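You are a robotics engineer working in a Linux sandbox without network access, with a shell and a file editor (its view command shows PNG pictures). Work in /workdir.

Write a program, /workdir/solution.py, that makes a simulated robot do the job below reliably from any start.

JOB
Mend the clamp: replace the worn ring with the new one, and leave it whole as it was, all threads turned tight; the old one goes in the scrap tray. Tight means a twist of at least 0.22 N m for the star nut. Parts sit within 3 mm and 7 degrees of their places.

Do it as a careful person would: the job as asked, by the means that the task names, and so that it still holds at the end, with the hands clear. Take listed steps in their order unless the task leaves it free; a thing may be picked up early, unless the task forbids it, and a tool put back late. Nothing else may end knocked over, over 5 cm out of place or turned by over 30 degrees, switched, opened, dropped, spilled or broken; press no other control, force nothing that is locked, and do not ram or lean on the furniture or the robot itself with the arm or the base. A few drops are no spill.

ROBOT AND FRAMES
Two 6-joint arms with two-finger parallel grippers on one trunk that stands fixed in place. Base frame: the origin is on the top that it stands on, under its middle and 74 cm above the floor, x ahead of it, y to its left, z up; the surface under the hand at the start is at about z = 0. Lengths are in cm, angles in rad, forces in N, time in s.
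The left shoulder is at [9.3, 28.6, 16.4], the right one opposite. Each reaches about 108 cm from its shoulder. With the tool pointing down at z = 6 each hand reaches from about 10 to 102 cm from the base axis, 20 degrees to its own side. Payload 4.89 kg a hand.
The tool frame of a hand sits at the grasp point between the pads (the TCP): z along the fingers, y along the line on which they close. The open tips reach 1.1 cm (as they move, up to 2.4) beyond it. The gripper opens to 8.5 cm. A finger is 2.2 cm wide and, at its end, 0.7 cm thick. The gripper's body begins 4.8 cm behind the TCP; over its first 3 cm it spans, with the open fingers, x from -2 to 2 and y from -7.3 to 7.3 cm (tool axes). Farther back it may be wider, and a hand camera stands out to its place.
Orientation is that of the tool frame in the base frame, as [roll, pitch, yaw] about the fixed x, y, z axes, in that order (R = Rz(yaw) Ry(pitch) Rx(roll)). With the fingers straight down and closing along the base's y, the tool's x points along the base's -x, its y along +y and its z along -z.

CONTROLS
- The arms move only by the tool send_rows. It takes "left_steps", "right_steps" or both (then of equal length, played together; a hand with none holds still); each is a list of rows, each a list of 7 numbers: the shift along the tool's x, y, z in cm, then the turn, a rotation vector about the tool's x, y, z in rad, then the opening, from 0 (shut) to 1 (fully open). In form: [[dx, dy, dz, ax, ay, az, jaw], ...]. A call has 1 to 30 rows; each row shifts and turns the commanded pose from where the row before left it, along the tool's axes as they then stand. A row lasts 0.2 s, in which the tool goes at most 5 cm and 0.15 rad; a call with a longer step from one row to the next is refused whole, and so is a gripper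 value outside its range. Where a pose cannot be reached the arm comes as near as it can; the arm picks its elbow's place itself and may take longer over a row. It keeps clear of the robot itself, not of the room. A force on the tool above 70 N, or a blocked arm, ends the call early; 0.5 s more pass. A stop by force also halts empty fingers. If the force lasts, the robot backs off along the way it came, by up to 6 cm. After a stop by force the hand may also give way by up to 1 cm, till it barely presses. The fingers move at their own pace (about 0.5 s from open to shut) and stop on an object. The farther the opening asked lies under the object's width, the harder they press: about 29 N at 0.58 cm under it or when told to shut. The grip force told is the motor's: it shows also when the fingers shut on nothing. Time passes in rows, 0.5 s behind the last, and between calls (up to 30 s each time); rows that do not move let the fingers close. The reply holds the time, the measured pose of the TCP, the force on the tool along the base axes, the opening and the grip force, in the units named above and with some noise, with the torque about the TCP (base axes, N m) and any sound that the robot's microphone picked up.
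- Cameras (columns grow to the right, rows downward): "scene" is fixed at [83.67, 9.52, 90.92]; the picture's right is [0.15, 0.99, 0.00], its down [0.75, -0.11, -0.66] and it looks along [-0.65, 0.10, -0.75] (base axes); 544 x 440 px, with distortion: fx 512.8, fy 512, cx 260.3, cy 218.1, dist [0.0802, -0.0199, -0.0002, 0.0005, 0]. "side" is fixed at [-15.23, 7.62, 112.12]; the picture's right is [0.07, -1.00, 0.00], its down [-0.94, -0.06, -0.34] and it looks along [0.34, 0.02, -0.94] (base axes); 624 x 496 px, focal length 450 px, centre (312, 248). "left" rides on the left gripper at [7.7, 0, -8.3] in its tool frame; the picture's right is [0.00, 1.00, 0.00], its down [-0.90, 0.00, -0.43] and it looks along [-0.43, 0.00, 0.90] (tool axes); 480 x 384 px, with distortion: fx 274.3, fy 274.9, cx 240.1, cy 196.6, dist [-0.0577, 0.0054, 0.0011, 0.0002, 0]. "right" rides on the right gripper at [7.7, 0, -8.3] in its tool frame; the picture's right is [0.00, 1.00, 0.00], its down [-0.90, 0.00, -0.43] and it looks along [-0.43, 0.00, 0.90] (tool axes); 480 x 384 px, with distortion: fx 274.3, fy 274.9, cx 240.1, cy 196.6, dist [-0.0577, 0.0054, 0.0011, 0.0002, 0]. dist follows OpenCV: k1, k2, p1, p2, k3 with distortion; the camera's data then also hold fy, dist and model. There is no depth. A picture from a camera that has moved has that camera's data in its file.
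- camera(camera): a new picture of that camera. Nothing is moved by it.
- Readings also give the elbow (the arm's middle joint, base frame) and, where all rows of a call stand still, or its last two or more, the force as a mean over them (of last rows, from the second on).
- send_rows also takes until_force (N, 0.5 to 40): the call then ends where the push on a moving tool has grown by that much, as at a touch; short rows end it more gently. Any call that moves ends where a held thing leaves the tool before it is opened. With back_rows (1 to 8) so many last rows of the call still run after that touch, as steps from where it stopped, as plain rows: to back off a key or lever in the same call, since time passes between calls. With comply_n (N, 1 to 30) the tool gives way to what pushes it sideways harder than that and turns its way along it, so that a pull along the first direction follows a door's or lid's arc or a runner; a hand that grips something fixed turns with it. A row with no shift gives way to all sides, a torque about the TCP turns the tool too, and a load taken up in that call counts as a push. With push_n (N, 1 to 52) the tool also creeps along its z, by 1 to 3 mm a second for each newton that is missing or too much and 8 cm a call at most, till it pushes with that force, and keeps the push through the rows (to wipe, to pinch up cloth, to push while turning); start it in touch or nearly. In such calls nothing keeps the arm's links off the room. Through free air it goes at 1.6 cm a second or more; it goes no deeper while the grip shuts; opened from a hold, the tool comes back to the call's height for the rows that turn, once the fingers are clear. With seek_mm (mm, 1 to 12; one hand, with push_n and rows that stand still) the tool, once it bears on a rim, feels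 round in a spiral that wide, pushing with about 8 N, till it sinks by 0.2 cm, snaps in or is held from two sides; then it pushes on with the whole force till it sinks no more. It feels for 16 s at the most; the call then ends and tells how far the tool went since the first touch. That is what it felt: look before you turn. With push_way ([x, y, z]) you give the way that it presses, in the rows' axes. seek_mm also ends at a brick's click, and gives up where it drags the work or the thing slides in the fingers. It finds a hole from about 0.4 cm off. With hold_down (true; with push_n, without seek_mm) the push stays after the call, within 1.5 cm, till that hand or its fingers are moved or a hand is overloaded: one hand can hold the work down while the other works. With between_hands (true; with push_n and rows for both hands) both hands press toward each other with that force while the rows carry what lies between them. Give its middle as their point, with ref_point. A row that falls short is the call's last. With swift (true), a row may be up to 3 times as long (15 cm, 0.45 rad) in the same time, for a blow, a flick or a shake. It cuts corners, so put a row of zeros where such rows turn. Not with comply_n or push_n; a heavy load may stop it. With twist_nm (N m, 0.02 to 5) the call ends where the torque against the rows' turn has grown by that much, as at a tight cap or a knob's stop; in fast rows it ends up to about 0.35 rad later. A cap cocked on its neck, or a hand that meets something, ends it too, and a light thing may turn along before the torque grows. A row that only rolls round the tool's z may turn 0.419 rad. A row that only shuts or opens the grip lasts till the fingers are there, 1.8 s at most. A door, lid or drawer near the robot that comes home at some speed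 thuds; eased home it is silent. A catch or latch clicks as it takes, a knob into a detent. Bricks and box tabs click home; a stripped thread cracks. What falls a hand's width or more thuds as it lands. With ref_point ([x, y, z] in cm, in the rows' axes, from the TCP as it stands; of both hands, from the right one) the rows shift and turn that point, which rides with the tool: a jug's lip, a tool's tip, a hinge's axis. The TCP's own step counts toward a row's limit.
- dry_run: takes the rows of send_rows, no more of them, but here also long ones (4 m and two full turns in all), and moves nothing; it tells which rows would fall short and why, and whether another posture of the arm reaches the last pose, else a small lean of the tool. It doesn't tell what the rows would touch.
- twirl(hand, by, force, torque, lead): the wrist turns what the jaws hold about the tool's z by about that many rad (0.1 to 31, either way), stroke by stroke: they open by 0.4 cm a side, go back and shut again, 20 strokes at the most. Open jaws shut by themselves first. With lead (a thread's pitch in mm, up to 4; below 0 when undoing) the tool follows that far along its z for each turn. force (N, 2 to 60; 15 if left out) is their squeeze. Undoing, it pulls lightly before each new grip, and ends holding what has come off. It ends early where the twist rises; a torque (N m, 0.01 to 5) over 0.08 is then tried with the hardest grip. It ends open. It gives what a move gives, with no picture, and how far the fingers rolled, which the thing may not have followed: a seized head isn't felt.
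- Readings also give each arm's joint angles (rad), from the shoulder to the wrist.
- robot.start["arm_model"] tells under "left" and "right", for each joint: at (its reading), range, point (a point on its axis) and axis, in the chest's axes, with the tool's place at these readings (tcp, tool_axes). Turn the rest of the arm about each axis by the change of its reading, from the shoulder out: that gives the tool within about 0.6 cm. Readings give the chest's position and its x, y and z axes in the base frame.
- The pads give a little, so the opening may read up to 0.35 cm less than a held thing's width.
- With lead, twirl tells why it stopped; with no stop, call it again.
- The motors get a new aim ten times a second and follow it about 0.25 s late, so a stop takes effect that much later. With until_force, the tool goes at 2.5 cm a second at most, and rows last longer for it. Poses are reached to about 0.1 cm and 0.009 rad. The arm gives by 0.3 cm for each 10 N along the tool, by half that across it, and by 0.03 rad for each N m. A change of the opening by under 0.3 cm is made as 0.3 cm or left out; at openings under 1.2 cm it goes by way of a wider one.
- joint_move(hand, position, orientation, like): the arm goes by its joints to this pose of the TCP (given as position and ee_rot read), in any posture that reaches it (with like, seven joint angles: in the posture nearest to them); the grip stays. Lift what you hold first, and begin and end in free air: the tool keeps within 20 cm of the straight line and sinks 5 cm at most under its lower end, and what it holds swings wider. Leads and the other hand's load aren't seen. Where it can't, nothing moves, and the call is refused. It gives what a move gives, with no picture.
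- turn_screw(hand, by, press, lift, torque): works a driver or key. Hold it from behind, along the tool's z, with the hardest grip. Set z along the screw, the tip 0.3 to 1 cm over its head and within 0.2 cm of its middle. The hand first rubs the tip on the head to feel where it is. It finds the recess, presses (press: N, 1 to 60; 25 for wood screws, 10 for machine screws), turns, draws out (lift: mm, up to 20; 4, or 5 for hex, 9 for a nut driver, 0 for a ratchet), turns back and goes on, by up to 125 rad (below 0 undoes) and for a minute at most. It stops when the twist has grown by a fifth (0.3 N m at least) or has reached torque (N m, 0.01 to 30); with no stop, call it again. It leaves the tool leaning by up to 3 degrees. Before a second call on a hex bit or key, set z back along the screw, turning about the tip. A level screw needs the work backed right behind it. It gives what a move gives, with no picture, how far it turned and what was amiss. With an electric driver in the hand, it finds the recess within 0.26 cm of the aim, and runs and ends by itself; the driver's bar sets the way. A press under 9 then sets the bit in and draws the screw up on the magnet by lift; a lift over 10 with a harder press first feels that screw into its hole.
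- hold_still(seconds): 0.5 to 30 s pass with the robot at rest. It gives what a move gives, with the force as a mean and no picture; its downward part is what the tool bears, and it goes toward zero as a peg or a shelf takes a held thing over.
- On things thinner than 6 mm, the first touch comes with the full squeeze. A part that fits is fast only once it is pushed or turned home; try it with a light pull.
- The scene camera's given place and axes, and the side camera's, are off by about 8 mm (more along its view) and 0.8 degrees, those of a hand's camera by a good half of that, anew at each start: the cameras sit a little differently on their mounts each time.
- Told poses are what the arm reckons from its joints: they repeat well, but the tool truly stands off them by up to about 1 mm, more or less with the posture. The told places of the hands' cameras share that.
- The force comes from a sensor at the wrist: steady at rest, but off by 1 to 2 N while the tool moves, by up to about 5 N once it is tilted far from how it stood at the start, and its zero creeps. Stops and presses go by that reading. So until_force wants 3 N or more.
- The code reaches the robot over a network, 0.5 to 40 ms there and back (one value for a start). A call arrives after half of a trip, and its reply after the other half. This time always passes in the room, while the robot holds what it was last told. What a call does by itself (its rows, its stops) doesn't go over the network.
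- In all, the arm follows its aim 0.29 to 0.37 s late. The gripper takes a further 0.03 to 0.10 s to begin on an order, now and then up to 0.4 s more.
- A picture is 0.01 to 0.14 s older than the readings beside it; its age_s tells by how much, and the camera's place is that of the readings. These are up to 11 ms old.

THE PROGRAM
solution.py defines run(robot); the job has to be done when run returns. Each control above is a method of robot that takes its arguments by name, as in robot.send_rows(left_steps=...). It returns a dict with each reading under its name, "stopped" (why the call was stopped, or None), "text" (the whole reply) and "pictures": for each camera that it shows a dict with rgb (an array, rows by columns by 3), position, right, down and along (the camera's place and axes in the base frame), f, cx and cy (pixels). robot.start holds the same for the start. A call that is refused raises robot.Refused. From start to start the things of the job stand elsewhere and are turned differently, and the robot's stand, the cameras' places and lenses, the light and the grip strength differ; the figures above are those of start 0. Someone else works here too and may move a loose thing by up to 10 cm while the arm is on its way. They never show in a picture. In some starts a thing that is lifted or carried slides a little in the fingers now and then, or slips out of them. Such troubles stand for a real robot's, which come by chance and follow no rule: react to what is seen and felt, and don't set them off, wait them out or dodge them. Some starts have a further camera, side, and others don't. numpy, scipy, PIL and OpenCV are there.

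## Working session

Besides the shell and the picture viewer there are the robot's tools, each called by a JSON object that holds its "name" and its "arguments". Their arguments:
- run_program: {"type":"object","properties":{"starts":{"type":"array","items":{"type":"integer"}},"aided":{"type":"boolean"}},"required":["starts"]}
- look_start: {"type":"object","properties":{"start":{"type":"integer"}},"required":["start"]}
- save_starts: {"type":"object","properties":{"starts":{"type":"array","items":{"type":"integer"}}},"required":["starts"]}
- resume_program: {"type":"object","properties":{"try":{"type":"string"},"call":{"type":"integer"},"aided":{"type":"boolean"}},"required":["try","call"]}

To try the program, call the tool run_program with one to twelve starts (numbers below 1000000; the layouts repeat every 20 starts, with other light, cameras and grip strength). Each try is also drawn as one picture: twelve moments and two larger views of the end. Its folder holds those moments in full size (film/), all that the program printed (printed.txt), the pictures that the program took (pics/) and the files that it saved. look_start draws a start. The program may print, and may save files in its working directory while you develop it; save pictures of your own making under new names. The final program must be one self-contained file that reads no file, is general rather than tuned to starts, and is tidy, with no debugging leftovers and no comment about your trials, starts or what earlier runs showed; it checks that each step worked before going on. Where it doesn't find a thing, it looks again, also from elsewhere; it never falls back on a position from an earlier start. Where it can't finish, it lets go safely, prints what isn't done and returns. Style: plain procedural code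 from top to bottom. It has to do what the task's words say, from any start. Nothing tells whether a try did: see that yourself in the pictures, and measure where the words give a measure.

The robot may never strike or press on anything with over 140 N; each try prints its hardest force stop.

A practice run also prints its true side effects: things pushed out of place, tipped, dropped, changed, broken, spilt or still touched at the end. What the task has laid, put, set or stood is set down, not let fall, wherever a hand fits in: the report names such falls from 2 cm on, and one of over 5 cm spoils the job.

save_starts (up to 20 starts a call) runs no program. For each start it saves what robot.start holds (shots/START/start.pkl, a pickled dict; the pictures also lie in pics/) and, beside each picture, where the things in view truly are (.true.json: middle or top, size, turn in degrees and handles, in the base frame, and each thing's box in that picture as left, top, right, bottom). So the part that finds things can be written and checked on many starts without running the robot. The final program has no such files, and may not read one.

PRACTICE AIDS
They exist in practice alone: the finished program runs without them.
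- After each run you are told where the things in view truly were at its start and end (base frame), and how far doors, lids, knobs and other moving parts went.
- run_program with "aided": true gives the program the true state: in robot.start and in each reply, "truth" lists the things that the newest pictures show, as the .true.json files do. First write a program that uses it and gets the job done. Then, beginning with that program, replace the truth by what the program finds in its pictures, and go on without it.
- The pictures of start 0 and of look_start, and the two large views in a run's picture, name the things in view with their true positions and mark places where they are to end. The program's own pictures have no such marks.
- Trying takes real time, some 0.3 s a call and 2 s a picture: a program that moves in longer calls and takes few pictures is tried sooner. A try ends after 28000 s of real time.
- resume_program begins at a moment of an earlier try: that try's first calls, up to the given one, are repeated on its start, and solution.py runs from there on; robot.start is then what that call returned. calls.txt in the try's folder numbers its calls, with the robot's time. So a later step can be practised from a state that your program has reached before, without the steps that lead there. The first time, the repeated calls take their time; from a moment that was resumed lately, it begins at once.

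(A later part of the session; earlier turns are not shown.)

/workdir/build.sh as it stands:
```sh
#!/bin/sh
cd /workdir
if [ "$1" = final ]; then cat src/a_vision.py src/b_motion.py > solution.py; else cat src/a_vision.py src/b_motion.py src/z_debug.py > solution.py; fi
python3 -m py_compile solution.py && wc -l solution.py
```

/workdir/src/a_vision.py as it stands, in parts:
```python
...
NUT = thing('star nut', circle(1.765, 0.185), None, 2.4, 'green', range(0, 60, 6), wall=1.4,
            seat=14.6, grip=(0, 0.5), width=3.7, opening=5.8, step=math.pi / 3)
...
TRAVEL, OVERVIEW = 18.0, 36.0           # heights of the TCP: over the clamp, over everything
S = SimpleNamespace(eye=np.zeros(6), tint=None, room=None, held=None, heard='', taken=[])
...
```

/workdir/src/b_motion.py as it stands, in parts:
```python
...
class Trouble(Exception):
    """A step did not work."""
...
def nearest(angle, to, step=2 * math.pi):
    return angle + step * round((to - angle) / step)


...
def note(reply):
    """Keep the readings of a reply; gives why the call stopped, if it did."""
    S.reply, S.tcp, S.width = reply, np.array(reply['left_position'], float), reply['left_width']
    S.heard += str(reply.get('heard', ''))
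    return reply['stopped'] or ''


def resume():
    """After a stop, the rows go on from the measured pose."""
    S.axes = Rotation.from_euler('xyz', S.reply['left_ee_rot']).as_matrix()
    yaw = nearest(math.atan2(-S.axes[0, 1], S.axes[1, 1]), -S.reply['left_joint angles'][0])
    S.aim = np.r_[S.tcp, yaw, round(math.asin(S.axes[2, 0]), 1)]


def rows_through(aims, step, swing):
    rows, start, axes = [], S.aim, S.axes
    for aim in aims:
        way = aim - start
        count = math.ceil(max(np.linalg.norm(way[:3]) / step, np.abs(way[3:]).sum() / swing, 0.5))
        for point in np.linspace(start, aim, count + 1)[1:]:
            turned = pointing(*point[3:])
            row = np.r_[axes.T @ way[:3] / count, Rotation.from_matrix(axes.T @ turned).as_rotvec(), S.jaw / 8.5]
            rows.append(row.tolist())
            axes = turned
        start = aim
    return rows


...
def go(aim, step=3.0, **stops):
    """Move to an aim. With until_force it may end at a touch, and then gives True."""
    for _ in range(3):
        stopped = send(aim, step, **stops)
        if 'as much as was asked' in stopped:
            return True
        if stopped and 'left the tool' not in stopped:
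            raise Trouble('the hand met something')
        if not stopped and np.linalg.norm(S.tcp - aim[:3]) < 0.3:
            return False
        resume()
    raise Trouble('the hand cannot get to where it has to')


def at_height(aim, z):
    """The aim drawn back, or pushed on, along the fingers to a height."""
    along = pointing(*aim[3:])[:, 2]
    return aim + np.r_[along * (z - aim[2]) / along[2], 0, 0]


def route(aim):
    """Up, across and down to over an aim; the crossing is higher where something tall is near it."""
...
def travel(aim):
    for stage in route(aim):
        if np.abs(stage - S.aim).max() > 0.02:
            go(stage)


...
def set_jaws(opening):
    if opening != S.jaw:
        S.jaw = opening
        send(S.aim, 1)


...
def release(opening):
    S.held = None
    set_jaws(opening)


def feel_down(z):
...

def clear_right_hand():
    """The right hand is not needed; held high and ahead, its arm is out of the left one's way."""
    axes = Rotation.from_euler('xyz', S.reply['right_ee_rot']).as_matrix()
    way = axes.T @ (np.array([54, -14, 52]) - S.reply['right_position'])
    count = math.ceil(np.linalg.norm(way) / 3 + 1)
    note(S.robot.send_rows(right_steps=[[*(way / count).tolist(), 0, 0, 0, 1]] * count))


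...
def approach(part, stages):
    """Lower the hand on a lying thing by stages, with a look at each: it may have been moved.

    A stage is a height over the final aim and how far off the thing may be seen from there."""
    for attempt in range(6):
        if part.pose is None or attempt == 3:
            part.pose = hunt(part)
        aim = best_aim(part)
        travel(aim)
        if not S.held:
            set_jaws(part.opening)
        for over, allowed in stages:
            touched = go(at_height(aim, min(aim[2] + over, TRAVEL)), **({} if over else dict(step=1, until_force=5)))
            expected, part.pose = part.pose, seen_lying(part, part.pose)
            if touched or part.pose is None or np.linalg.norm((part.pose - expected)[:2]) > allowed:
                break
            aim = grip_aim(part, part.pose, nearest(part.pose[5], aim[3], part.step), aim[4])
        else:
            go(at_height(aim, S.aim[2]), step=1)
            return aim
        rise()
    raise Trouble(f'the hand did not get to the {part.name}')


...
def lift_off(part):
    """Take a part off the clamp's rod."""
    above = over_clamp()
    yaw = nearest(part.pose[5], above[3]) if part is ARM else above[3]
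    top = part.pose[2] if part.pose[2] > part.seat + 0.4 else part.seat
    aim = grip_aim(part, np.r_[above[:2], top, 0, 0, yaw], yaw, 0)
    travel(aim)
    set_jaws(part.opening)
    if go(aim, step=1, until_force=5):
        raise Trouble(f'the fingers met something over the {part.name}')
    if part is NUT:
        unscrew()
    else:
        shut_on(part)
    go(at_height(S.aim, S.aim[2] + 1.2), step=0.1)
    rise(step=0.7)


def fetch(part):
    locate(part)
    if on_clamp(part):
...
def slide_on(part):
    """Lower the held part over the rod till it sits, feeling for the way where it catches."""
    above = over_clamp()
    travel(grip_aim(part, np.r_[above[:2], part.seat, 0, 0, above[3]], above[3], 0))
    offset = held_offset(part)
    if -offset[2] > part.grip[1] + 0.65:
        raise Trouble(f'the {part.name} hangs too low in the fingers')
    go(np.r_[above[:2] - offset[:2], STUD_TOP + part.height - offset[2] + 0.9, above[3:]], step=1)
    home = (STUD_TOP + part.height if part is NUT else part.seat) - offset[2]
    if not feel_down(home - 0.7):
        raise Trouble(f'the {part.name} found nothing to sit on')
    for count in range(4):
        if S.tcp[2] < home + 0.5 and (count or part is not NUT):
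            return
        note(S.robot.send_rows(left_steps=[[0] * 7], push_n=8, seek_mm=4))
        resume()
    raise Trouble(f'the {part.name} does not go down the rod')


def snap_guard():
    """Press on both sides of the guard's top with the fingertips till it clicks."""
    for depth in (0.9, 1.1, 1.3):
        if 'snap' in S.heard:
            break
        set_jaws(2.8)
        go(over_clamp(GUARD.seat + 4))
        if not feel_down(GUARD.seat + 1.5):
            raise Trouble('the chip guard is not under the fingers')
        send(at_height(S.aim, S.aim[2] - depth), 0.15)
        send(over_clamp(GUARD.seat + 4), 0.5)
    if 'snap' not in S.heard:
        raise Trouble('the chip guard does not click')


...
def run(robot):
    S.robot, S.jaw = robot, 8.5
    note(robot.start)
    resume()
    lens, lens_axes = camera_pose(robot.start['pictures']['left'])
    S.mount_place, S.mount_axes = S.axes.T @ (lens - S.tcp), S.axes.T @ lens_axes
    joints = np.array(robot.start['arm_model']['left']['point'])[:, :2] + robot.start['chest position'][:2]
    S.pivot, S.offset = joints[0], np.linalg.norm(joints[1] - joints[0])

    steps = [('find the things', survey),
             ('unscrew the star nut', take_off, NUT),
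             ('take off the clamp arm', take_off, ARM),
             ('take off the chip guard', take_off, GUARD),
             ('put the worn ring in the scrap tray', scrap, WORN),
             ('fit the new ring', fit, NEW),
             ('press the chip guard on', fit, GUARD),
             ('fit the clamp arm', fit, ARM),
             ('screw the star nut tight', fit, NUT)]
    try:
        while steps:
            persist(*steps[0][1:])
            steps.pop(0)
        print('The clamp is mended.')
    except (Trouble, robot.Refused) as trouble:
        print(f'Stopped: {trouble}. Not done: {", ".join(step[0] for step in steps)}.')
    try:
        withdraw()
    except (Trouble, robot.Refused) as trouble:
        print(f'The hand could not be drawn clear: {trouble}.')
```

```bash
cd /workdir; cut -c1-230 runs/017_start44/log.txt | sed 's/stopped in row//; s/(left hand): the force on the tool changed by as much.*/TOUCH/' | sed -n '1,175p' | grep -v "^  dry" | head -150
```

```text
survey>travel 3.5 [29.91, 26.95, 35.89] F [0.4, -0.4, 0.2] w 8.52  | 
survey>clear_right_hand 5.5 [29.93, 26.95, 35.9] F [0.6, -0.4, 0.3] w 8.52  | 
  PIC 0 survey>look_round>look
survey>look_round>travel 7.8 [15.96, 9.93, 35.92] F [0.0, -0.2, 0.4] w 8.52  | 
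  PIC 1 survey>look_round>look
survey>look_round>travel 10.0 [26.02, -7.98, 35.87] F [-0.8, 0.9, 0.5] w 8.52  | 
  PIC 2 survey>look_round>look
  = find_clamp  [28.3   3.2   1.2   0.    0.    4.71] true  cpu 0.7
survey>look_round_clamp>travel 12.3 [28.3, 3.16, 35.93] F [0.2, -0.2, 0.1] w 8.52  | 
survey>look_round_clamp>travel 13.8 [28.37, 3.2, 25.92] F [-0.3, 0.2, 0.9] w 8.52  | 
survey>look_round_clamp 14.7 [28.37, 3.22, 25.93] F [-0.3, -0.4, 0.8] w 8.52  | 
  PIC 3 survey>look_round_clamp>look
survey>look_round_clamp 17.9 [28.38, 3.16, 18.97] F [-0.1, 0.1, 0.9] w 8.52  | 
  PIC 4 survey>look_round_clamp>look
survey>look_round_clamp 20.6 [28.37, 3.18, 18.93] F [-0.4, -0.4, 0.8] w 8.52  | 
  PIC 5 survey>look_round_clamp>look
survey>look_round_clamp 23.4 [28.37, 3.18, 18.97] F [0.3, -0.1, 0.1] w 8.52  | 
  PIC 6 survey>look_round_clamp>look
survey>look_round_clamp 26.1 [28.37, 3.18, 18.96] F [0.2, 0.0, 0.2] w 8.52  | 
  PIC 7 survey>look_round_clamp>look
survey>look_round_clamp 28.9 [28.39, 3.18, 18.95] F [-0.9, -0.1, -0.2] w 8.52  | 
  PIC 8 survey>look_round_clamp>look
  = calibrate  (array([-0.34, -0.16,  0.57, -0.01, -0.  , -0.  ]), array([27.54,  2.96,  1.2 ,  0.  ,  0.  ,  4.71])) true  cpu 0.7
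    search scrap tray 0.89 [ 26.5  -21.1    3.     0.     0.     1.57]
    search new ring 0.91 [21.8 21.   1.4  0.   0.   0. ]
take_off>lift_off>travel 36.4 [27.62, 2.95, 17.93] F [-0.5, -0.1, 0.2] w 8.52  | 
take_off>lift_off>set_jaws 37.5 [27.6, 2.95, 17.93] F [-0.5, -0.1, 0.4] w 5.84  | 
take_off>lift_off 39.4 [27.58, 2.96, 14.97] F [-0.2, -0.5, 0.7] w 5.84  | 
take_off>lift_off>unscrew>twirl 109.8 [27.53, 3.0, 15.38] F [-0.4, 0.2, 0.7] w 5.44  | fingers rolled: -16.057 / strokes: 6
take_off>lift_off>unscrew>centre_on_stud 110.7 [27.53, 3.0, 15.38] F [-1.0, -0.1, 0.1] w 5.44  | 
take_off>lift_off>unscrew>twirl 174.4 [27.52, 2.98, 15.71] F [0.6, 0.1, -0.3] w 5.44  | fingers rolled: -12.566 / strokes: 5
take_off>lift_off>unscrew>centre_on_stud 175.3 [27.52, 2.98, 15.71] F [0.4, 0.3, -0.3] w 5.44  | 
take_off>lift_off>unscrew>twirl 222.9 [27.53, 2.97, 16.42] F [0.1, -0.1, 0.0] w 3.72  | fingers rolled: -9.425 / strokes: 4 / stopped: it has come off its thread and is still held
take_off>lift_off 226.1 [27.49, 2.96, 17.62] F [-0.2, 0.1, -0.1] w 3.72 IN [-0.03 -0.02  1.82] tilt 1 | 
take_off>lift_off>rise 227.0 [27.51, 2.97, 18.0] F [0.0, 0.3, -0.7] w 3.72 IN [-0.03  0.    1.8 ] tilt 1 | 
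  = free_spot star nut (array([14.54,  2.96,  2.4 ,  0.  ,  0.  , -1.57]), array([14.54,  2.96,  2.9 , -1.57,  0.  ])) true [ 27.5   3.   17.4 -71.    1. ] cpu 0.1
take_off>park>travel 233.6 [14.54, 2.93, 17.98] F [0.4, 0.6, -0.2] w 3.64 IN [ 0.07 -0.04  1.68] tilt 0 | 
take_off>park>set_down 235.1 [14.53, 2.94, 6.89] F [0.2, -0.4, 0.2] w 3.64 IN [ 0.06 -0.03  1.69] tilt 0 | 
take_off>park>set_down>feel_down 238.8 [14.53, 2.94, 2.93] F [0.0, -0.4, 2.0] w 3.64 IN [ 0.06 -0.03  1.73] tilt 0 |  16 TOUCH
take_off>park>set_down>feel_down 239.9 [14.53, 2.94, 2.93] F [-0.2, 0.2, 1.4] w 3.64 IN [ 0.06 -0.03  1.73] tilt 0 | 
take_off>park>set_down>release>set_jaws 241.5 [14.53, 2.94, 2.93] F [-0.5, 0.2, 1.3] w 5.76  | 
take_off>park>set_down 242.6 [14.53, 3.0, 8.9] F [-0.2, -0.4, -0.9] w 5.76  | 
  PIC 9 take_off>park>g>seen_lying>look
    search star nut 0.84 [14.54  2.96  2.4   0.    0.    0.31]
    refine 0.83 [14.56  2.97  2.4 ] [ 0.   -0.   18.89]
  = seen_lying star nut [14.56  2.97  2.4   0.   -0.    0.33] true [14.5  3.   2.4 79.   0. ] cpu 0.0
take_off>park>rise 244.2 [14.49, 3.01, 18.01] F [0.1, 0.0, 0.5] w 5.76  | 
take_off>lift_off>travel 245.9 [27.52, 0.48, 18.04] F [-0.3, 0.3, 0.4] w 5.76  | 
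take_off>lift_off>set_jaws 247.0 [27.52, 0.5, 18.02] F [-0.5, 0.4, 0.4] w 4.96  | 
take_off>lift_off 249.8 [27.55, 0.53, 12.97] F [-0.2, 0.0, 1.1] w 4.96  | 
take_off>lift_off>shut_on>set_jaws 251.1 [27.55, 0.53, 12.96] F [0.2, -0.5, 0.7] w 2.6  | 
take_off>lift_off 254.2 [27.48, 0.51, 14.15] F [0.2, 0.4, -3.4] w 2.6 IN [-1.1   0.02  1.66] tilt 1 | 
take_off>lift_off>rise 256.1 [27.53, 0.53, 18.02] F [0.0, 0.3, -3.8] w 2.6 IN [-1.12 -0.03  1.63] tilt 1 | 
  = free_spot clamp arm (array([14.54, -5.04,  1.8 ,  0.  ,  0.  , -1.57]), array([14.54, -7.54,  2.55, -1.57,  0.  ])) true [ 27.5    2.96  16.7  -90.     1.  ] cpu 0.1
take_off>park>travel 258.2 [14.44, -7.44, 18.02] F [0.9, -0.3, -3.0] w 2.6 IN [-1.05 -0.04  1.63] tilt 1 | 
take_off>park>set_down 259.7 [14.54, -7.47, 6.66] F [0.1, 0.6, -2.3] w 2.6 IN [-1.02 -0.04  1.67] tilt 1 | 
take_off>park>set_down>feel_down 263.1 [14.55, -7.5, 3.14] F [0.0, 0.1, -1.8] w 2.6 IN [-1.09 -0.05  1.65] tilt 1 |  14 TOUCH
take_off>park>set_down>feel_down 264.2 [14.54, -7.49, 3.14] F [-0.5, 0.4, -2.8] w 2.6 IN [-1.1  -0.04  1.55] tilt 1 | 
take_off>park>set_down>release>set_jaws 265.1 [14.55, -7.51, 3.15] F [0.1, 0.2, 0.8] w 5.04  | 
take_off>park>set_down 266.2 [14.5, -7.51, 8.57] F [0.0, -0.1, -0.2] w 5.04  | 
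  PIC 10 take_off>park>g>seen_lying>look
    search clamp arm 0.84 [14.54 -5.04  1.8   0.    0.    4.71]
    refine 0.83 [14.55 -5.04  1.8 ] [ -0.    -0.   270.23]
  = seen_lying clamp arm [14.55 -5.04  1.8  -0.   -0.    4.72] true [ 14.5   -5.04   1.8  -90.     0.  ] cpu 0.4
take_off>park>rise 268.1 [14.48, -7.57, 17.99] F [0.1, 0.4, -0.3] w 5.04  | 
take_off>lift_off>travel 270.0 [27.55, 2.89, 18.02] F [-0.1, -0.7, 0.1] w 5.04  | 
take_off>lift_off>set_jaws 271.1 [27.55, 2.9, 18.02] F [-0.1, -0.5, 0.2] w 7.36  | 
take_off>lift_off 275.3 [27.55, 2.89, 9.39] F [0.3, 0.7, 1.3] w 7.36  | 
take_off>lift_off>shut_on>set_jaws 277.1 [27.53, 2.89, 9.42] F [0.1, 0.7, 1.4] w 5.24  | 
take_off>lift_off 280.2 [27.51, 2.91, 10.56] F [-0.2, 0.3, 0.0] w 5.24 IN [ 0.09 -0.    1.46] tilt 0 | heard: pop
take_off>lift_off>rise 283.1 [27.53, 2.89, 17.93] F [-0.2, 0.1, 0.4] w 5.24 IN [ 0.11 -0.02  1.43] tilt 0 | 
  = free_spot chip guard (array([29.54, 15.96,  1.9 ,  0.  ,  0.  , -1.57]), array([29.54, 15.96,  2.4 , -1.57,  0.  ])) true [ 27.5    3.    17.45 -90.     0.  ] cpu 0.1
take_off>park>travel 284.9 [29.56, 15.85, 17.99] F [0.2, -0.3, -0.1] w 5.24 IN [ 0.05 -0.05  1.49] tilt 0 | 
take_off>park>set_down 286.5 [29.54, 15.96, 6.4] F [0.3, 0.2, 0.1] w 5.24 IN [ 0.14 -0.03  1.4 ] tilt 0 | 
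take_off>park>set_down>feel_down 290.3 [29.54, 15.92, 2.39] F [-0.6, -0.2, 1.8] w 5.24 IN [ 0.08 -0.03  1.39] tilt 0 |  16 TOUCH
take_off>park>set_down>feel_down 291.3 [29.54, 15.93, 2.39] F [-0.4, -0.5, 1.1] w 5.24 IN [ 0.07 -0.03  1.39] tilt 0 | 
take_off>park>set_down>release>set_jaws 292.9 [29.53, 15.92, 2.39] F [-0.4, -0.2, 0.7] w 7.32  | 
take_off>park>set_down 294.2 [29.53, 15.95, 8.39] F [-0.6, -0.1, -0.4] w 7.32  | 
  PIC 11 take_off>park>g>seen_lying>look
    search chip guard 0.85 [29.54 16.11  1.9   0.    0.    0.  ]
    refine 0.73 [29.54 16.06  1.9 ] [ 0.   -0.   -2.29]
  = seen_lying chip guard [29.54 16.06  1.9   0.   -0.   -0.04] true [ 29.5   16.     1.95 -90.     0.  ] cpu 0.1
take_off>park>rise 295.8 [29.45, 15.99, 17.98] F [-0.1, 0.2, -0.1] w 7.32  | 
scrap>fetch>lift_off>travel 297.5 [27.45, 2.92, 18.01] F [-0.1, 0.4, -0.1] w 7.32  | 
scrap>fetch>lift_off>set_jaws 298.7 [27.45, 2.91, 18.01] F [-0.4, 0.6, 0.0] w 6.04  | 
scrap>fetch>lift_off 302.7 [27.48, 2.97, 9.74] F [0.1, 0.2, 0.3] w 6.04  | 
scrap>fetch>lift_off>shut_on>set_jaws 304.7 [27.48, 2.97, 9.76] F [-0.1, 0.6, 0.3] w 3.6  | 
scrap>fetch>lift_off 307.8 [27.45, 2.99, 10.87] F [0.4, -0.3, -0.3] w 3.6  | 
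scrap>fetch>lift_off>rise 310.7 [27.43, 2.98, 17.92] F [0.4, 0.4, -0.5] w 3.6  | 
  = best_aim scrap tray [ 26.5  -21.1    3.15  -1.57   0.  ] true [ 26.5 -21.    3.  -90.    0. ] cpu 0.0
scrap>approach>travel 313.3 [26.32, -21.07, 17.93] F [0.2, 1.1, 0.5] w 3.6  | 
scrap>approach 314.2 [26.33, -21.07, 17.94] F [-0.1, 0.7, -0.1] w 3.6  | 
  PIC 12 scrap>approach>g>seen_lying>look
    search scrap tray 0.81 [ 26.5  -20.8    3.     0.     0.     1.57]
    refine 0.66 [ 26.51 -20.94   3.  ] [ 0.   -0.   90.08]
  = seen_lying scrap tray [ 26.51 -20.94   3.     0.    -0.     1.57] true [ 26.5 -21.    3.  -90.    0. ] cpu 0.3
scrap>approach 315.8 [26.32, -20.88, 9.07] F [0.0, 0.8, 1.0] w 3.6 IN [ 0.07 -0.03  1.97] tilt 0 | 
  PIC 13 scrap>approach>g>seen_lying>look
    search scrap tray 0.55 [ 26.51 -20.79   3.     0.     0.     1.57]
    refine 0.83 [ 26.51 -20.9    3.  ] [ 0.    0.   89.99]
  = seen_lying scrap tray [ 26.51 -20.9    3.     0.     0.     1.57] true [ 26.5 -21.    3.  -90.    0. ] cpu 0.3
scrap>approach 317.0 [26.32, -20.89, 9.07] F [-0.1, 0.6, 1.1] w 3.6 IN [-0.02 -0.03  1.97] tilt 0 | 
scrap>set_down 318.0 [26.43, -20.89, 7.09] F [0.6, 0.4, 0.2] w 3.6 IN [ 0.08 -0.04  1.99] tilt 0 | 
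scrap>set_down>feel_down 321.8 [26.39, -20.9, 3.13] F [0.1, -0.4, 1.0] w 3.6 IN [-0.01  0.    2.03] tilt 0 |  16 TOUCH
scrap>set_down>feel_down 322.8 [26.39, -20.89, 3.14] F [0.0, -0.1, 0.7] w 3.6 IN [-0.02  0.    2.04] tilt 0 | 
scrap>set_down>release>set_jaws 324.4 [26.38, -20.9, 3.12] F [0.3, 0.2, 0.6] w 4.68  | 
scrap>set_down 325.7 [26.5, -20.82, 9.14] F [0.6, 0.5, -0.4] w 4.68  | 
  PIC 14 scrap>g>seen_lying>look
    search worn ring 0.88 [ 26.36 -21.05   1.4    0.     0.     0.  ]
    refine 0.60 [ 26.43 -21.06   1.4 ] [-0.   -0.    0.01]
  = seen_lying worn ring [ 26.43 -21.06   1.4   -0.    -0.     0.  ] true [ 26.4 -20.9   1.8 -90.    0. ] cpu 0.1
scrap>rise 327.1 [26.49, -20.85, 18.01] F [0.4, 0.6, 0.1] w 4.68  | 
  = best_aim new ring [21.8  21.    2.75 -1.18  0.  ] true [ 21.9  21.1   1.4 135.    0. ] cpu 0.0
fit>fetch>pick_up>approach>travel 330.9 [22.04, 21.05, 17.83] F [-0.5, 0.0, 0.4] w 4.68  | 
fit>fetch>pick_up>approach>set_jaws 332.0 [22.04, 21.05, 17.85] F [0.0, -0.4, 0.5] w 5.96  | 
fit>fetch>pick_up>approach 332.9 [22.04, 21.05, 17.85] F [-0.3, -0.2, 0.4] w 5.96  | 
  PIC 15 fit>fetch>pick_up>approach>g>seen_lying>look
    search new ring 0.93 [21.95 21.    1.4   0.    0.    0.  ]
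    refine 0.95 [21.91 21.05  1.4 ] [ 0. -0. -0.]
  = seen_lying new ring [21.91 21.05  1.4   0.   -0.   -0.  ] true [ 21.9  21.1   1.4 135.    0. ] cpu 0.0
fit>fetch>pick_up>approach 334.5 [22.1, 21.14, 7.63] F [-0.5, 0.0, 0.9] w 5.96  | 
  PIC 16 fit>fetch>pick_up>approach>g>seen_lying>look
    search new ring 0.94 [21.91 21.05  1.4   0.    0.    0.  ]
    refine 0.68 [21.93 21.09  1.4 ] [0.   0.   0.01]
  = seen_lying new ring [21.93 21.09  1.4   0.    0.    0.  ] true [ 21.9  21.1   1.4 135.    0. ] cpu 0.0
fit>fetch>pick_up>approach 337.3 [22.13, 21.2, 2.68] F [0.3, 0.3, 0.6] w 5.96  | 
  PIC 17 fit>fetch>pick_up>approach>g>seen_lying>look
    search new ring 0.92 [21.93 21.24  1.4   0.    0.    0.  ]
    refine 0.67 [21.9  21.18  1.4 ] [-0.   -0.   -0.01]
  = seen_lying new ring [21.9  21.18  1.4  -0.   -0.   -0.  ] true [ 21.9  21.1   1.4 135.    0. ] cpu 0.0
fit>fetch>pick_up>approach 338.3 [22.12, 21.23, 2.65] F [0.2, 0.3, 0.7] w 5.96  | 
fit>fetch>pick_up>shut_on>set_jaws 340.1 [22.13, 21.26, 2.68] F [0.4, 0.8, 0.8] w 3.56  | 
fit>fetch>pick_up>rise 342.4 [22.11, 21.3, 17.94] F [0.0, 0.0, 0.4] w 3.56 IN [-0.08 -0.04  1.94] tilt 0 | 
fit>slide_on>travel 344.5 [27.66, 3.0, 17.99] F [-0.1, -0.1, -0.2] w 3.56 IN [-0.1  -0.05  1.99] tilt 0 | 
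  PIC 18 fit>slide_on>g>held_offset>look
    refine 0.63 [27.71  2.85 16.68] [ -0.63  -1.04 -89.9 ]
    refine 0.25 [27.69  3.12 16.25] [ -0.4   -2.05 -89.91]
    refine 0.49 [27.67  3.02 15.68] [  0.49   1.15 -89.91]
  = held_offset new ring [ 0.05 -0.15 -1.31] true [ 27.6   2.9  16.7 112.    0. ] cpu 0.1
fit>slide_on 345.7 [27.67, 3.22, 16.61] F [-0.1, 0.7, 0.8] w 3.56 IN [-0.12 -0.06  2.01] tilt 0 | 
fit>slide_on>feel_down 349.2 [27.59, 3.14, 12.9] F [-0.3, -0.3, 0.6] w 3.56 IN [-0.14  0.02  2.  ] tilt 0 |  15 TOUCH
fit>slide_on>feel_down 350.3 [27.6, 3.15, 12.92] F [-0.2, 0.0, 0.7] w 3.56 IN [-0.15  0.01  2.02] tilt 0 | 
fit>slide_on 357.5 [27.44, 3.12, 9.73] F [2.0, 0.0, 1.4] w 3.56 IN [-0.12 -0.05  1.93] tilt 1 |  1 (left hand): it sank and bears again, or is held from two sides; the commanded pose is now the measured one
fit>release>set_jaws 359.1 [27.44, 3.12, 9.72] F [0.5, 0.1, 0.5] w 6.04  | 
fit>rise 361.6 [27.4, 3.14, 18.06] F [0.0, 0.3, 0.1] w 6.04  | 
fit>g>seen_on_clamp>travel 362.6 [27.53, 2.96, 18.06] F [-0.4, 0.0, 0.2] w 6.04  | 
  PIC 19 fit>g>seen_on_clamp>look
    refine 0.44 [27.54  2.98  8.22] [-0.55 -0.09  0.  ]
  = seen_on_clamp new ring [27.54  2.98  8.22 -0.01 -0.    0.  ] true [ 27.5   3.    8.4 112.    0. ] cpu 0.1
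  = best_aim chip guard [29.54 16.06  2.4  -1.61  0.  ] true [ 29.5   16.     1.95 -90.     0.  ] cpu 0.0
```

View /workdir/runs/017_start44/film.png

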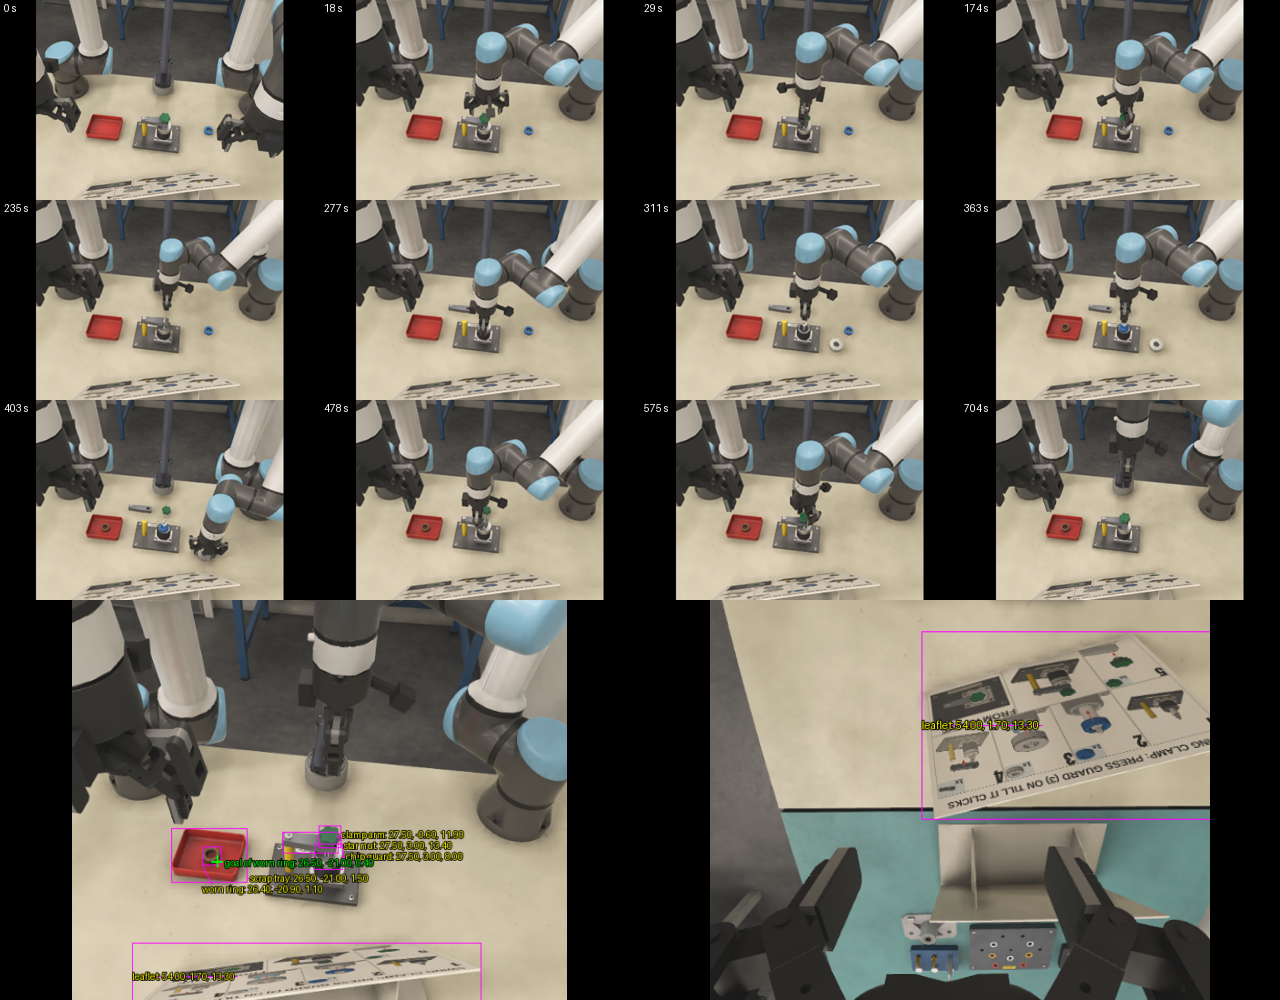

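```bash
cd /workdir && cat > lg.sh <<'E'
#!/bin/sh
cut -c1-250 runs/$1/log.txt | sed 's/stopped in row//; s/(left hand): the force on the tool changed by as much.*/TOUCH/; s/>g>/>/; s/; the commanded.*//; s/fit>fetch>//' | grep -v "^  PIC"
E
chmod +x lg.sh; ./lg.sh 017_start44 | sed -n '/best_aim chip guard/,$p' | grep -v "set_jaws\|search\|travel" | head -90; ./lg.sh 017_start52 | grep -B3 -A6 "left the tool"
```

```text
  = best_aim chip guard [29.54 16.06  2.4  -1.61  0.  ] true [ 29.5   16.     1.95 -90.     0.  ] cpu 0.0
pick_up>approach 366.5 [29.56, 15.99, 18.01] F [0.0, -0.1, -0.4] w 7.32  | 
    refine 0.94 [29.55 16.05  1.9 ] [ 0.   -0.   -6.01]
  = seen_lying chip guard [29.55 16.05  1.9   0.   -0.   -0.1 ] true [ 29.5   16.     1.95 -90.     0.  ] cpu 0.1
pick_up>approach 368.1 [29.55, 16.05, 7.44] F [-0.3, -0.3, 0.9] w 7.32  | 
    refine 0.68 [29.55 16.07  1.9 ] [-0.   0.  -0.2]
  = seen_lying chip guard [29.55 16.07  1.9  -0.    0.   -0.  ] true [ 29.5   16.     1.95 -90.     0.  ] cpu 0.0
pick_up>approach 370.8 [29.55, 16.04, 2.43] F [-0.2, 0.1, 0.7] w 7.32  | 
    refine 0.71 [29.57 16.02  1.9 ] [ 0.    0.   -1.35]
  = seen_lying chip guard [29.57 16.02  1.9   0.    0.   -0.02] true [ 29.5   16.     1.95 -90.     0.  ] cpu 0.1
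pick_up>approach 371.9 [29.55, 16.04, 2.43] F [-0.1, -0.1, 0.6] w 7.32  | 
pick_up>rise 375.8 [29.55, 16.06, 18.01] F [-0.6, -0.1, 0.1] w 0.0 IN [ 3.05  3.36 17.01] tilt 0 | heard: thud /  8 (left hand): the held thing left the tool
pick_up>rise 376.9 [29.57, 16.05, 18.04] F [-0.2, 0.1, 0.4] w 0.0 IN [ 3.06  3.33 17.04] tilt 0 | 
free_the_hand 378.4 [29.57, 16.05, 18.04] F [-0.1, 0.3, 0.5] w 0.0  | 
free_the_hand>rise 380.9 [29.57, 16.05, 18.04] F [-0.3, 0.4, 0.6] w 4.0  | 
  = seen_on_clamp chip guard None true [33.   19.    1.95 -3.    0.  ] cpu 0.0
  = hunt chip guard [33.  19.   1.9  0.   0.   0. ] true [33.   19.    1.95 -3.    0.  ] cpu 0.2
  = best_aim chip guard [33.  19.   2.4  0.   0. ] true [33.   19.    1.95 -3.    0.  ] cpu 0.0
pick_up>approach 396.1 [33.05, 19.08, 17.94] F [-0.8, -0.3, 0.4] w 7.28  | 
    refine 0.95 [32.99 19.01  1.9 ] [-0.    0.   -5.32]
  = seen_lying chip guard [32.99 19.01  1.9  -0.    0.   -0.09] true [33.   19.    1.95 -3.    0.  ] cpu 0.1
pick_up>approach 397.7 [32.99, 19.1, 7.37] F [0.4, 0.4, 1.0] w 7.28  | 
    refine 0.83 [32.99 18.99  1.9 ] [-0.    0.    5.47]
  = seen_lying chip guard [32.99 18.99  1.9  -0.    0.    0.1 ] true [33.   19.    1.95 -3.    0.  ] cpu 0.1
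pick_up>approach 400.5 [33.06, 19.09, 2.38] F [0.0, 0.1, 0.4] w 7.28  | 
    refine 0.61 [33.01 19.01  1.9 ] [-0.   -0.   -4.94]
  = seen_lying chip guard [33.01 19.01  1.9  -0.   -0.   -0.09] true [33.   19.    1.95 -3.    0.  ] cpu 0.1
pick_up>approach 401.7 [33.06, 19.09, 2.37] F [0.3, 0.5, 0.3] w 7.28  | 
pick_up>rise 405.8 [33.09, 19.13, 17.94] F [-0.7, 0.5, -0.6] w 5.24 IN [ 0.09 -0.04  1.34] tilt 0 | 
    refine 0.69 [27.69  3.09 17.55] [ -0.24   0.6  -89.91]
    refine 0.40 [27.67  2.87 16.98] [ -0.     1.22 -89.92]
    refine 0.21 [27.67  3.06 16.87] [  0.02   0.43 -89.91]
  = held_offset chip guard [ 0.06  0.05 -0.42] true [ 27.6    3.1   17.55 -88.     0.  ] cpu 0.1
fit>slide_on 410.4 [27.6, 3.03, 16.18] F [-0.4, -0.1, 0.3] w 5.24 IN [ 0.07 -0.    1.38] tilt 0 | 
fit>slide_on>feel_down 414.9 [27.58, 3.0, 11.06] F [0.1, 0.0, -0.4] w 5.24 IN [0.1  0.02 1.36] tilt 0 |  20 TOUCH
fit>slide_on>feel_down 415.9 [27.58, 3.0, 11.11] F [-0.2, -0.2, -0.5] w 5.24 IN [0.1  0.01 1.41] tilt 0 | 
fit>slide_on 423.8 [27.53, 2.84, 9.49] F [-0.6, 2.4, 2.0] w 5.24 IN [ 0.05 -0.03  1.39] tilt 0 |  1 (left hand): it sank and bears again, or is held from two sides
fit 426.9 [27.49, 2.92, 12.83] F [-0.4, -0.2, -0.5] w 7.32  | 
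fit>snap_guard 429.1 [27.48, 2.91, 12.91] F [-1.0, -0.4, -0.4] w 2.76  | 
fit>snap_guard>feel_down 431.2 [27.5, 2.87, 11.43] F [-0.2, -0.1, 2.1] w 2.76  |  7 TOUCH
fit>snap_guard>feel_down 432.2 [27.5, 2.87, 11.43] F [-0.2, -0.1, 1.6] w 2.76  | 
fit>snap_guard 434.3 [27.57, 2.9, 11.3] F [-4.1, 3.8, 22.3] w 2.84  | heard: snap
fit>snap_guard 436.0 [27.54, 2.99, 12.79] F [-1.0, 0.1, -0.4] w 2.76  | 
fit>rise 439.1 [27.52, 3.02, 17.94] F [-0.3, -0.2, 0.5] w 7.28  | 
    refine 0.79 [27.53  2.97  8.88] [-0.3   0.18 -0.  ]
  = seen_on_clamp chip guard [27.53  2.97  8.88 -0.01  0.   -0.  ] true [ 27.5    3.     8.95 -88.     0.  ] cpu 0.1
  = best_aim clamp arm [14.56 -7.54  2.55 -1.57  0.  ] true [ 14.5   -5.04   1.8  -90.     0.  ] cpu 0.0
pick_up>approach 443.1 [14.54, -7.46, 17.93] F [-0.1, 0.0, 0.4] w 4.96  | 
    refine 0.93 [14.52 -5.    1.8 ] [  0.     0.   270.37]
  = seen_lying clamp arm [14.52 -5.    1.8   0.    0.    4.72] true [ 14.5   -5.04   1.8  -90.     0.  ] cpu 0.4
pick_up>approach 445.1 [14.53, -7.44, 7.51] F [0.4, 0.3, 0.2] w 4.96  | 
    refine 0.89 [14.56 -5.    1.8 ] [ -0.    0.  270.2]
  = seen_lying clamp arm [14.56 -5.    1.8  -0.    0.    4.72] true [ 14.5   -5.04   1.8  -90.     0.  ] cpu 0.4
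pick_up>approach 448.1 [14.56, -7.45, 2.55] F [-0.4, 0.5, 0.9] w 4.96  | 
    refine 0.82 [14.59 -5.04  1.8 ] [  0.     0.   270.23]
  = seen_lying clamp arm [14.59 -5.04  1.8   0.    0.    4.72] true [ 14.5   -5.04   1.8  -90.     0.  ] cpu 0.3
pick_up>approach 449.4 [14.64, -7.52, 2.55] F [-0.6, 0.1, 0.4] w 4.96  | 
pick_up>rise 453.6 [14.64, -7.51, 18.0] F [0.4, 0.1, -2.4] w 2.6 IN [-1.09 -0.05  1.1 ] tilt 0 | 
    refine 0.75 [27.57  3.03 17.2 ] [  0.24  -0.12 -89.96]
    refine 0.76 [27.57  3.03 17.19] [  0.43   0.14 -89.96]
    refine 0.40 [27.53  3.08 16.69] [ -0.2    0.78 -90.53]
  = held_offset clamp arm [ 0.02  2.48 -0.78] true [ 27.5    3.06  17.2  -90.     0.  ] cpu 0.1
fit>slide_on 456.7 [27.55, 0.53, 16.46] F [0.3, -0.4, -2.3] w 2.6 IN [-1.03 -0.06  1.06] tilt 0 | 
fit>slide_on>feel_down 459.5 [27.48, 0.52, 13.72] F [-0.7, -1.3, -3.1] w 2.6 IN [-1.12  0.01  1.22] tilt 3 |  11 TOUCH
fit>slide_on>feel_down 460.6 [27.49, 0.52, 13.76] F [-0.7, -1.1, -3.0] w 2.6 IN [-1.12  0.    1.16] tilt 3 | 
fit>slide_on 478.3 [27.47, 0.4, 12.98] F [17.9, 15.5, 10.0] w 2.6 IN [-1.01 -0.    1.08] tilt 1 | 
fit>rise 482.6 [26.93, 0.13, 17.54] F [-0.6, 0.1, 0.0] w 5.04  | 
fit>rise 483.5 [27.44, 0.36, 17.98] F [-0.7, 0.3, 0.1] w 5.04  | 
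    refine 0.84 [27.52  2.96 12.15] [ -0.05   0.3  270.09]
  = seen_on_clamp clamp arm [27.52  2.96 12.15 -0.    0.01  4.71] true [ 27.5    2.96  12.2  -90.     1.  ] cpu 0.7
  = best_aim star nut [14.56  2.97  2.9  -0.72  0.  ] true [14.5  3.   2.4 79.   0. ] cpu 0.0
pick_up>approach 489.6 [14.52, 2.86, 18.01] F [0.6, -0.6, 0.1] w 5.84  | 
    refine 0.86 [14.56  2.96  2.4 ] [ 0.    0.   18.87]
  = seen_lying star nut [14.56  2.96  2.4   0.    0.    0.33] true [14.5  3.   2.4 79.   0. ] cpu 0.0
pick_up>approach 491.1 [14.53, 2.9, 7.96] F [-0.6, 0.1, 1.0] w 5.84  | 
    refine 0.87 [14.57  2.98  2.4 ] [ 0.    0.   18.98]
  = seen_lying star nut [14.57  2.98  2.4   0.    0.    0.33] true [14.5  3.   2.4 79.   0. ] cpu 0.0
pick_up>approach 493.9 [14.43, 2.92, 2.92] F [-0.7, -0.1, 1.4] w 5.84  | 
    refine 0.80 [14.56  2.97  2.4 ] [ 0.    0.   19.05]
  = seen_lying star nut [14.56  2.97  2.4   0.    0.    0.33] true [14.5  3.   2.4 79.   0. ] cpu 0.0
pick_up>approach 494.9 [14.44, 2.91, 2.92] F [-0.8, 0.1, 1.4] w 5.84  | 
pick_up>rise 499.0 [14.49, 2.91, 18.1] F [-0.1, 0.1, 0.0] w 3.76 IN [-0.02  0.01  1.7 ] tilt 2 | 
    refine 0.77 [27.56  2.8  17.48] [ -2.67  -0.58 -90.3 ]
    refine 0.47 [27.51  2.85 17.45] [ -0.4   -1.64 -91.43]
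    refine 0.20 [27.5   2.94 16.76] [  0.39  -0.34 -89.81]
  = held_offset star nut [ 0.07 -0.07 -0.53] true [27.4  2.9 17.5 30.   2. ] cpu 0.1
fit>slide_on 502.6 [27.47, 2.95, 16.85] F [-0.6, 0.5, 0.0] w 3.76 IN [-0.05 -0.06  1.75] tilt 2 | 
fit>slide_on>feel_down 504.4 [27.53, 2.98, 15.86] F [-0.3, 0.9, 0.8] w 3.72 IN [ 0.02 -0.02  1.76] tilt 0 |  6 TOUCH
fit>slide_on>feel_down 505.4 [27.52, 2.98, 15.87] F [3.3, 1.0, 0.3] w 3.72 IN [ 0.02 -0.01  1.77] tilt 0 | 
fit>slide_on 509.9 [27.53, 2.99, 15.86] F [0.4, -0.5, 0.7] w 3.72 IN [ 0.02 -0.02  1.76] tilt 0 |  1 (left hand): it sank and bears again, or is held from two sides
  = seen_lying chip guard [39.61 11.85  1.9  -0.    0.   -0.  ] true [ 39.5   11.9    1.95 -90.     0.  ] cpu 0.0
pick_up>approach 368.3 [39.58, 11.83, 2.39] F [-0.2, 0.2, 0.1] w 7.35  | 
pick_up>shut_on>set_jaws 370.1 [39.59, 11.83, 2.4] F [0.1, -0.1, -0.1] w 5.25  | 
pick_up>rise 371.8 [39.64, 11.9, 12.02] F [0.0, 0.0, -0.5] w 0.0 IN [ 0.09 -3.68 11.01] tilt 0 |  6 (left hand): the held thing left the tool
pick_up>rise 372.8 [39.66, 11.91, 12.03] F [0.3, -0.4, -0.2] w 0.0 IN [ 0.08 -3.7  11.02] tilt 0 | 
free_the_hand 374.2 [39.66, 11.91, 12.03] F [0.0, -0.1, -0.4] w 0.0  | 
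free_the_hand>set_jaws 375.2 [39.66, 11.91, 12.03] F [0.4, -0.1, -0.3] w 4.0  | 
free_the_hand>rise 377.1 [39.6, 11.93, 18.02] F [-0.4, -0.3, -0.6] w 4.0  | 
fetch>locate>seen_on_clamp>travel 379.0 [27.5, 2.97, 18.03] F [0.0, -0.2, -0.4] w 4.0  | 
  = seen_on_clamp chip guard None true [ 36.    12.     1.95 -90.     0.  ] cpu 0.1
```

```bash
cd /workdir && python3 - <<'E'
s=open('src/b_motion.py').read()
old=s[s.index("def resume():"):s.index("def rows_through")]
new='''def resume(share=1.0):
    """Reckon the commanded pose from the measured one: wholly after a stop, else in part, against drift."""
    measured = Rotation.from_euler('xyz', S.reply['left_ee_rot']).as_matrix()
    S.axes = Rotation.from_matrix(S.axes + share * (measured - S.axes)).as_matrix()
    yaw = nearest(math.atan2(-S.axes[0, 1], S.axes[1, 1]), -S.reply['left_joint angles'][0])
    S.aim = np.r_[S.aim[:3] + share * (S.tcp - S.aim[:3]), yaw, round(math.asin(S.axes[2, 0]), 1)]


'''
s=s.replace(old,new)
s=s.replace('''        if not stopped and np.linalg.norm(S.tcp - aim[:3]) < 0.3:
            return False
''','''        if not stopped and np.linalg.norm(S.tcp - aim[:3]) < 0.3:
            resume(0.5)
            return False
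''')
s=s.replace('''    for stage in route(aim):
        if np.abs(stage - S.aim).max() > 0.02:
            go(stage)
''','''    for stage in route(aim):
        if np.abs(stage - S.aim).max() > 0.1:
            go(stage)
''')
s=s.replace('''    S.held = None
    set_jaws(opening)
''','''    S.held = None
    set_jaws(opening)
    resume()
''')
s=s.replace('''    for count in range(4):
        if S.tcp[2] < home + 0.5 and (count or part is not NUT):
            return
        note(S.robot.send_rows(left_steps=[[0] * 7], push_n=8, seek_mm=4))
        resume()
    raise Trouble(f'the {part.name} does not go down the rod')
''','''    for seek in (part is NUT, True, False, True, False, True):
        if S.tcp[2] < home + 0.3 and not seek:
            break
        push(seek)
''')
open('src/b_motion.py','w').write(s)
E
python3 - <<'E'
s=open('/workdir/src/b_motion.py').read()
old=s[s.index("    for seek in (part is NUT, True"):s.index("def snap_guard")]
new='''    if part is NUT:
        push(seek=True)
    for seek in (False, True) * 3:
        if S.tcp[2] > home + (0.8 if seek else 0.3):
            push(seek)
    if S.tcp[2] > home + 0.8:
        raise Trouble(f'the {part.name} does not go down the rod')


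'''
s=s.replace(old,new)
s=s.replace('''def clear_right_hand''','''def push(seek):
    """Push down with 8 N: straight on, or feeling round for the way."""
    rows = [[0, 0, 0, 0, 0, 0, S.jaw / 8.5]]
    note(S.robot.send_rows(left_steps=rows, push_n=8, seek_mm=4) if seek else
         S.robot.send_rows(left_steps=rows * 12, push_n=8))
    note(S.robot.hold_still(seconds=0.5))
    resume()


def clear_right_hand''')
s=s.replace('''    S.robot, S.jaw = robot, 8.5
''','''    S.robot, S.jaw, S.aim, S.axes = robot, 8.5, np.zeros(5), np.eye(3)
''')
s=s.replace('''            touched = go(at_height(aim, min(aim[2] + over, TRAVEL)), **({} if over else dict(step=1, until_force=5)))
''','''            stage = at_height(aim, min(aim[2] + over, TRAVEL))
            touched = stage[2] < TRAVEL - 0.1 and (go(stage) if over else go(stage, step=1, until_force=5))
''')
open('/workdir/src/b_motion.py','w').write(s)
E
./build.sh; ./lg.sh 017_start40 | grep -i "twirl\|dry\|best_aim\|on_clamp" | cut -c1-220
```

```text
967 solution.py
take_off>lift_off>unscrew>twirl 107.6 [22.5, 7.98, 15.46] F [0.1, -0.2, 0.4] w 5.47  | fingers rolled: -16.057 / strokes: 6
take_off>lift_off>unscrew>twirl 171.4 [22.51, 7.96, 15.79] F [0.6, 0.0, -0.3] w 5.47  | fingers rolled: -12.566 / strokes: 5
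take_off>lift_off>unscrew>twirl 218.9 [22.49, 8.06, 16.57] F [0.7, 0.0, -1.2] w 3.71  | fingers rolled: -9.425 / strokes: 4 / stopped: it has come off its thread and is still held
  = best_aim scrap tray [ 21.4  -16.     3.15  -1.57   0.  ] true [ 21.5 -16.    3.  -90.    0. ] cpu 0.0
  = best_aim new ring [ 3.8  14.2   2.75 -2.36  0.  ] true [  3.7  14.    1.4 -11.    0. ] cpu 0.0
fit>seen_on_clamp>travel 361.6 [22.54, 7.95, 17.97] F [0.4, -0.4, -0.6] w 6.01  | 
  = seen_on_clamp new ring [22.5   7.96  7.94 -0.01 -0.    0.  ] true [22.5  8.   8.4 34.   0. ] cpu 0.1
  = best_aim chip guard [ 34.52 -13.94   2.4   -1.26   0.  ] true [ 34.5  -13.9    1.95 -90.     0.  ] cpu 0.0
fit>seen_on_clamp>travel 402.1 [22.5, 7.98, 17.94] F [1.1, -0.2, 0.0] w 7.34  | 
  = seen_on_clamp chip guard [22.5   7.95  8.76 -0.01  0.01 -0.  ] true [  22.5     8.      8.95 -110.      0.  ] cpu 0.1
  = best_aim clamp arm [10.54  8.51  2.55 -1.58  0.  ] true [ 10.5   11.06   1.8  -90.     0.  ] cpu 0.0
fit>seen_on_clamp>travel 426.3 [22.47, 7.93, 18.02] F [1.3, -0.4, 0.4] w 5.04  | 
  = seen_on_clamp clamp arm [22.49  7.96 12.1  -0.    0.    4.7 ] true [ 22.46   7.96  12.2  -91.     1.  ] cpu 0.7
  = best_aim star nut [26.5  20.95  2.9  -1.6   0.  ] true [26.5 21.   2.4 89.   0. ] cpu 0.0
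fit>tighten>twirl 514.7 [22.49, 8.05, 15.58] F [1.0, 0.2, 0.3] w 5.47  | fingers rolled: 14.992 / strokes: 7
fit>tighten>twirl 570.7 [22.48, 8.0, 15.33] F [0.3, -0.1, -0.4] w 5.47  | fingers rolled: 14.992 / strokes: 6
fit>tighten>twirl 619.2 [22.49, 7.99, 15.14] F [1.1, -0.7, 0.1] w 5.44  | fingers rolled: 7.261 / strokes: 5 / stopped: the twist at the wrist rose to the torque asked for
fit>tighten>twirl 632.7 [22.5, 7.99, 15.15] F [1.5, 0.0, 0.3] w 5.44  | fingers rolled: 0.0 / strokes: 2 / stopped: the twist at the wrist rose to the torque asked for
fit>seen_on_clamp>travel 637.3 [22.48, 8.0, 17.99] F [0.8, -0.3, -1.0] w 5.83  | 
  = seen_on_clamp star nut [22.51  7.98 14.55 -0.01  0.01  0.53] true [22.5  8.  14.6 91.   0. ] cpu 0.1
```

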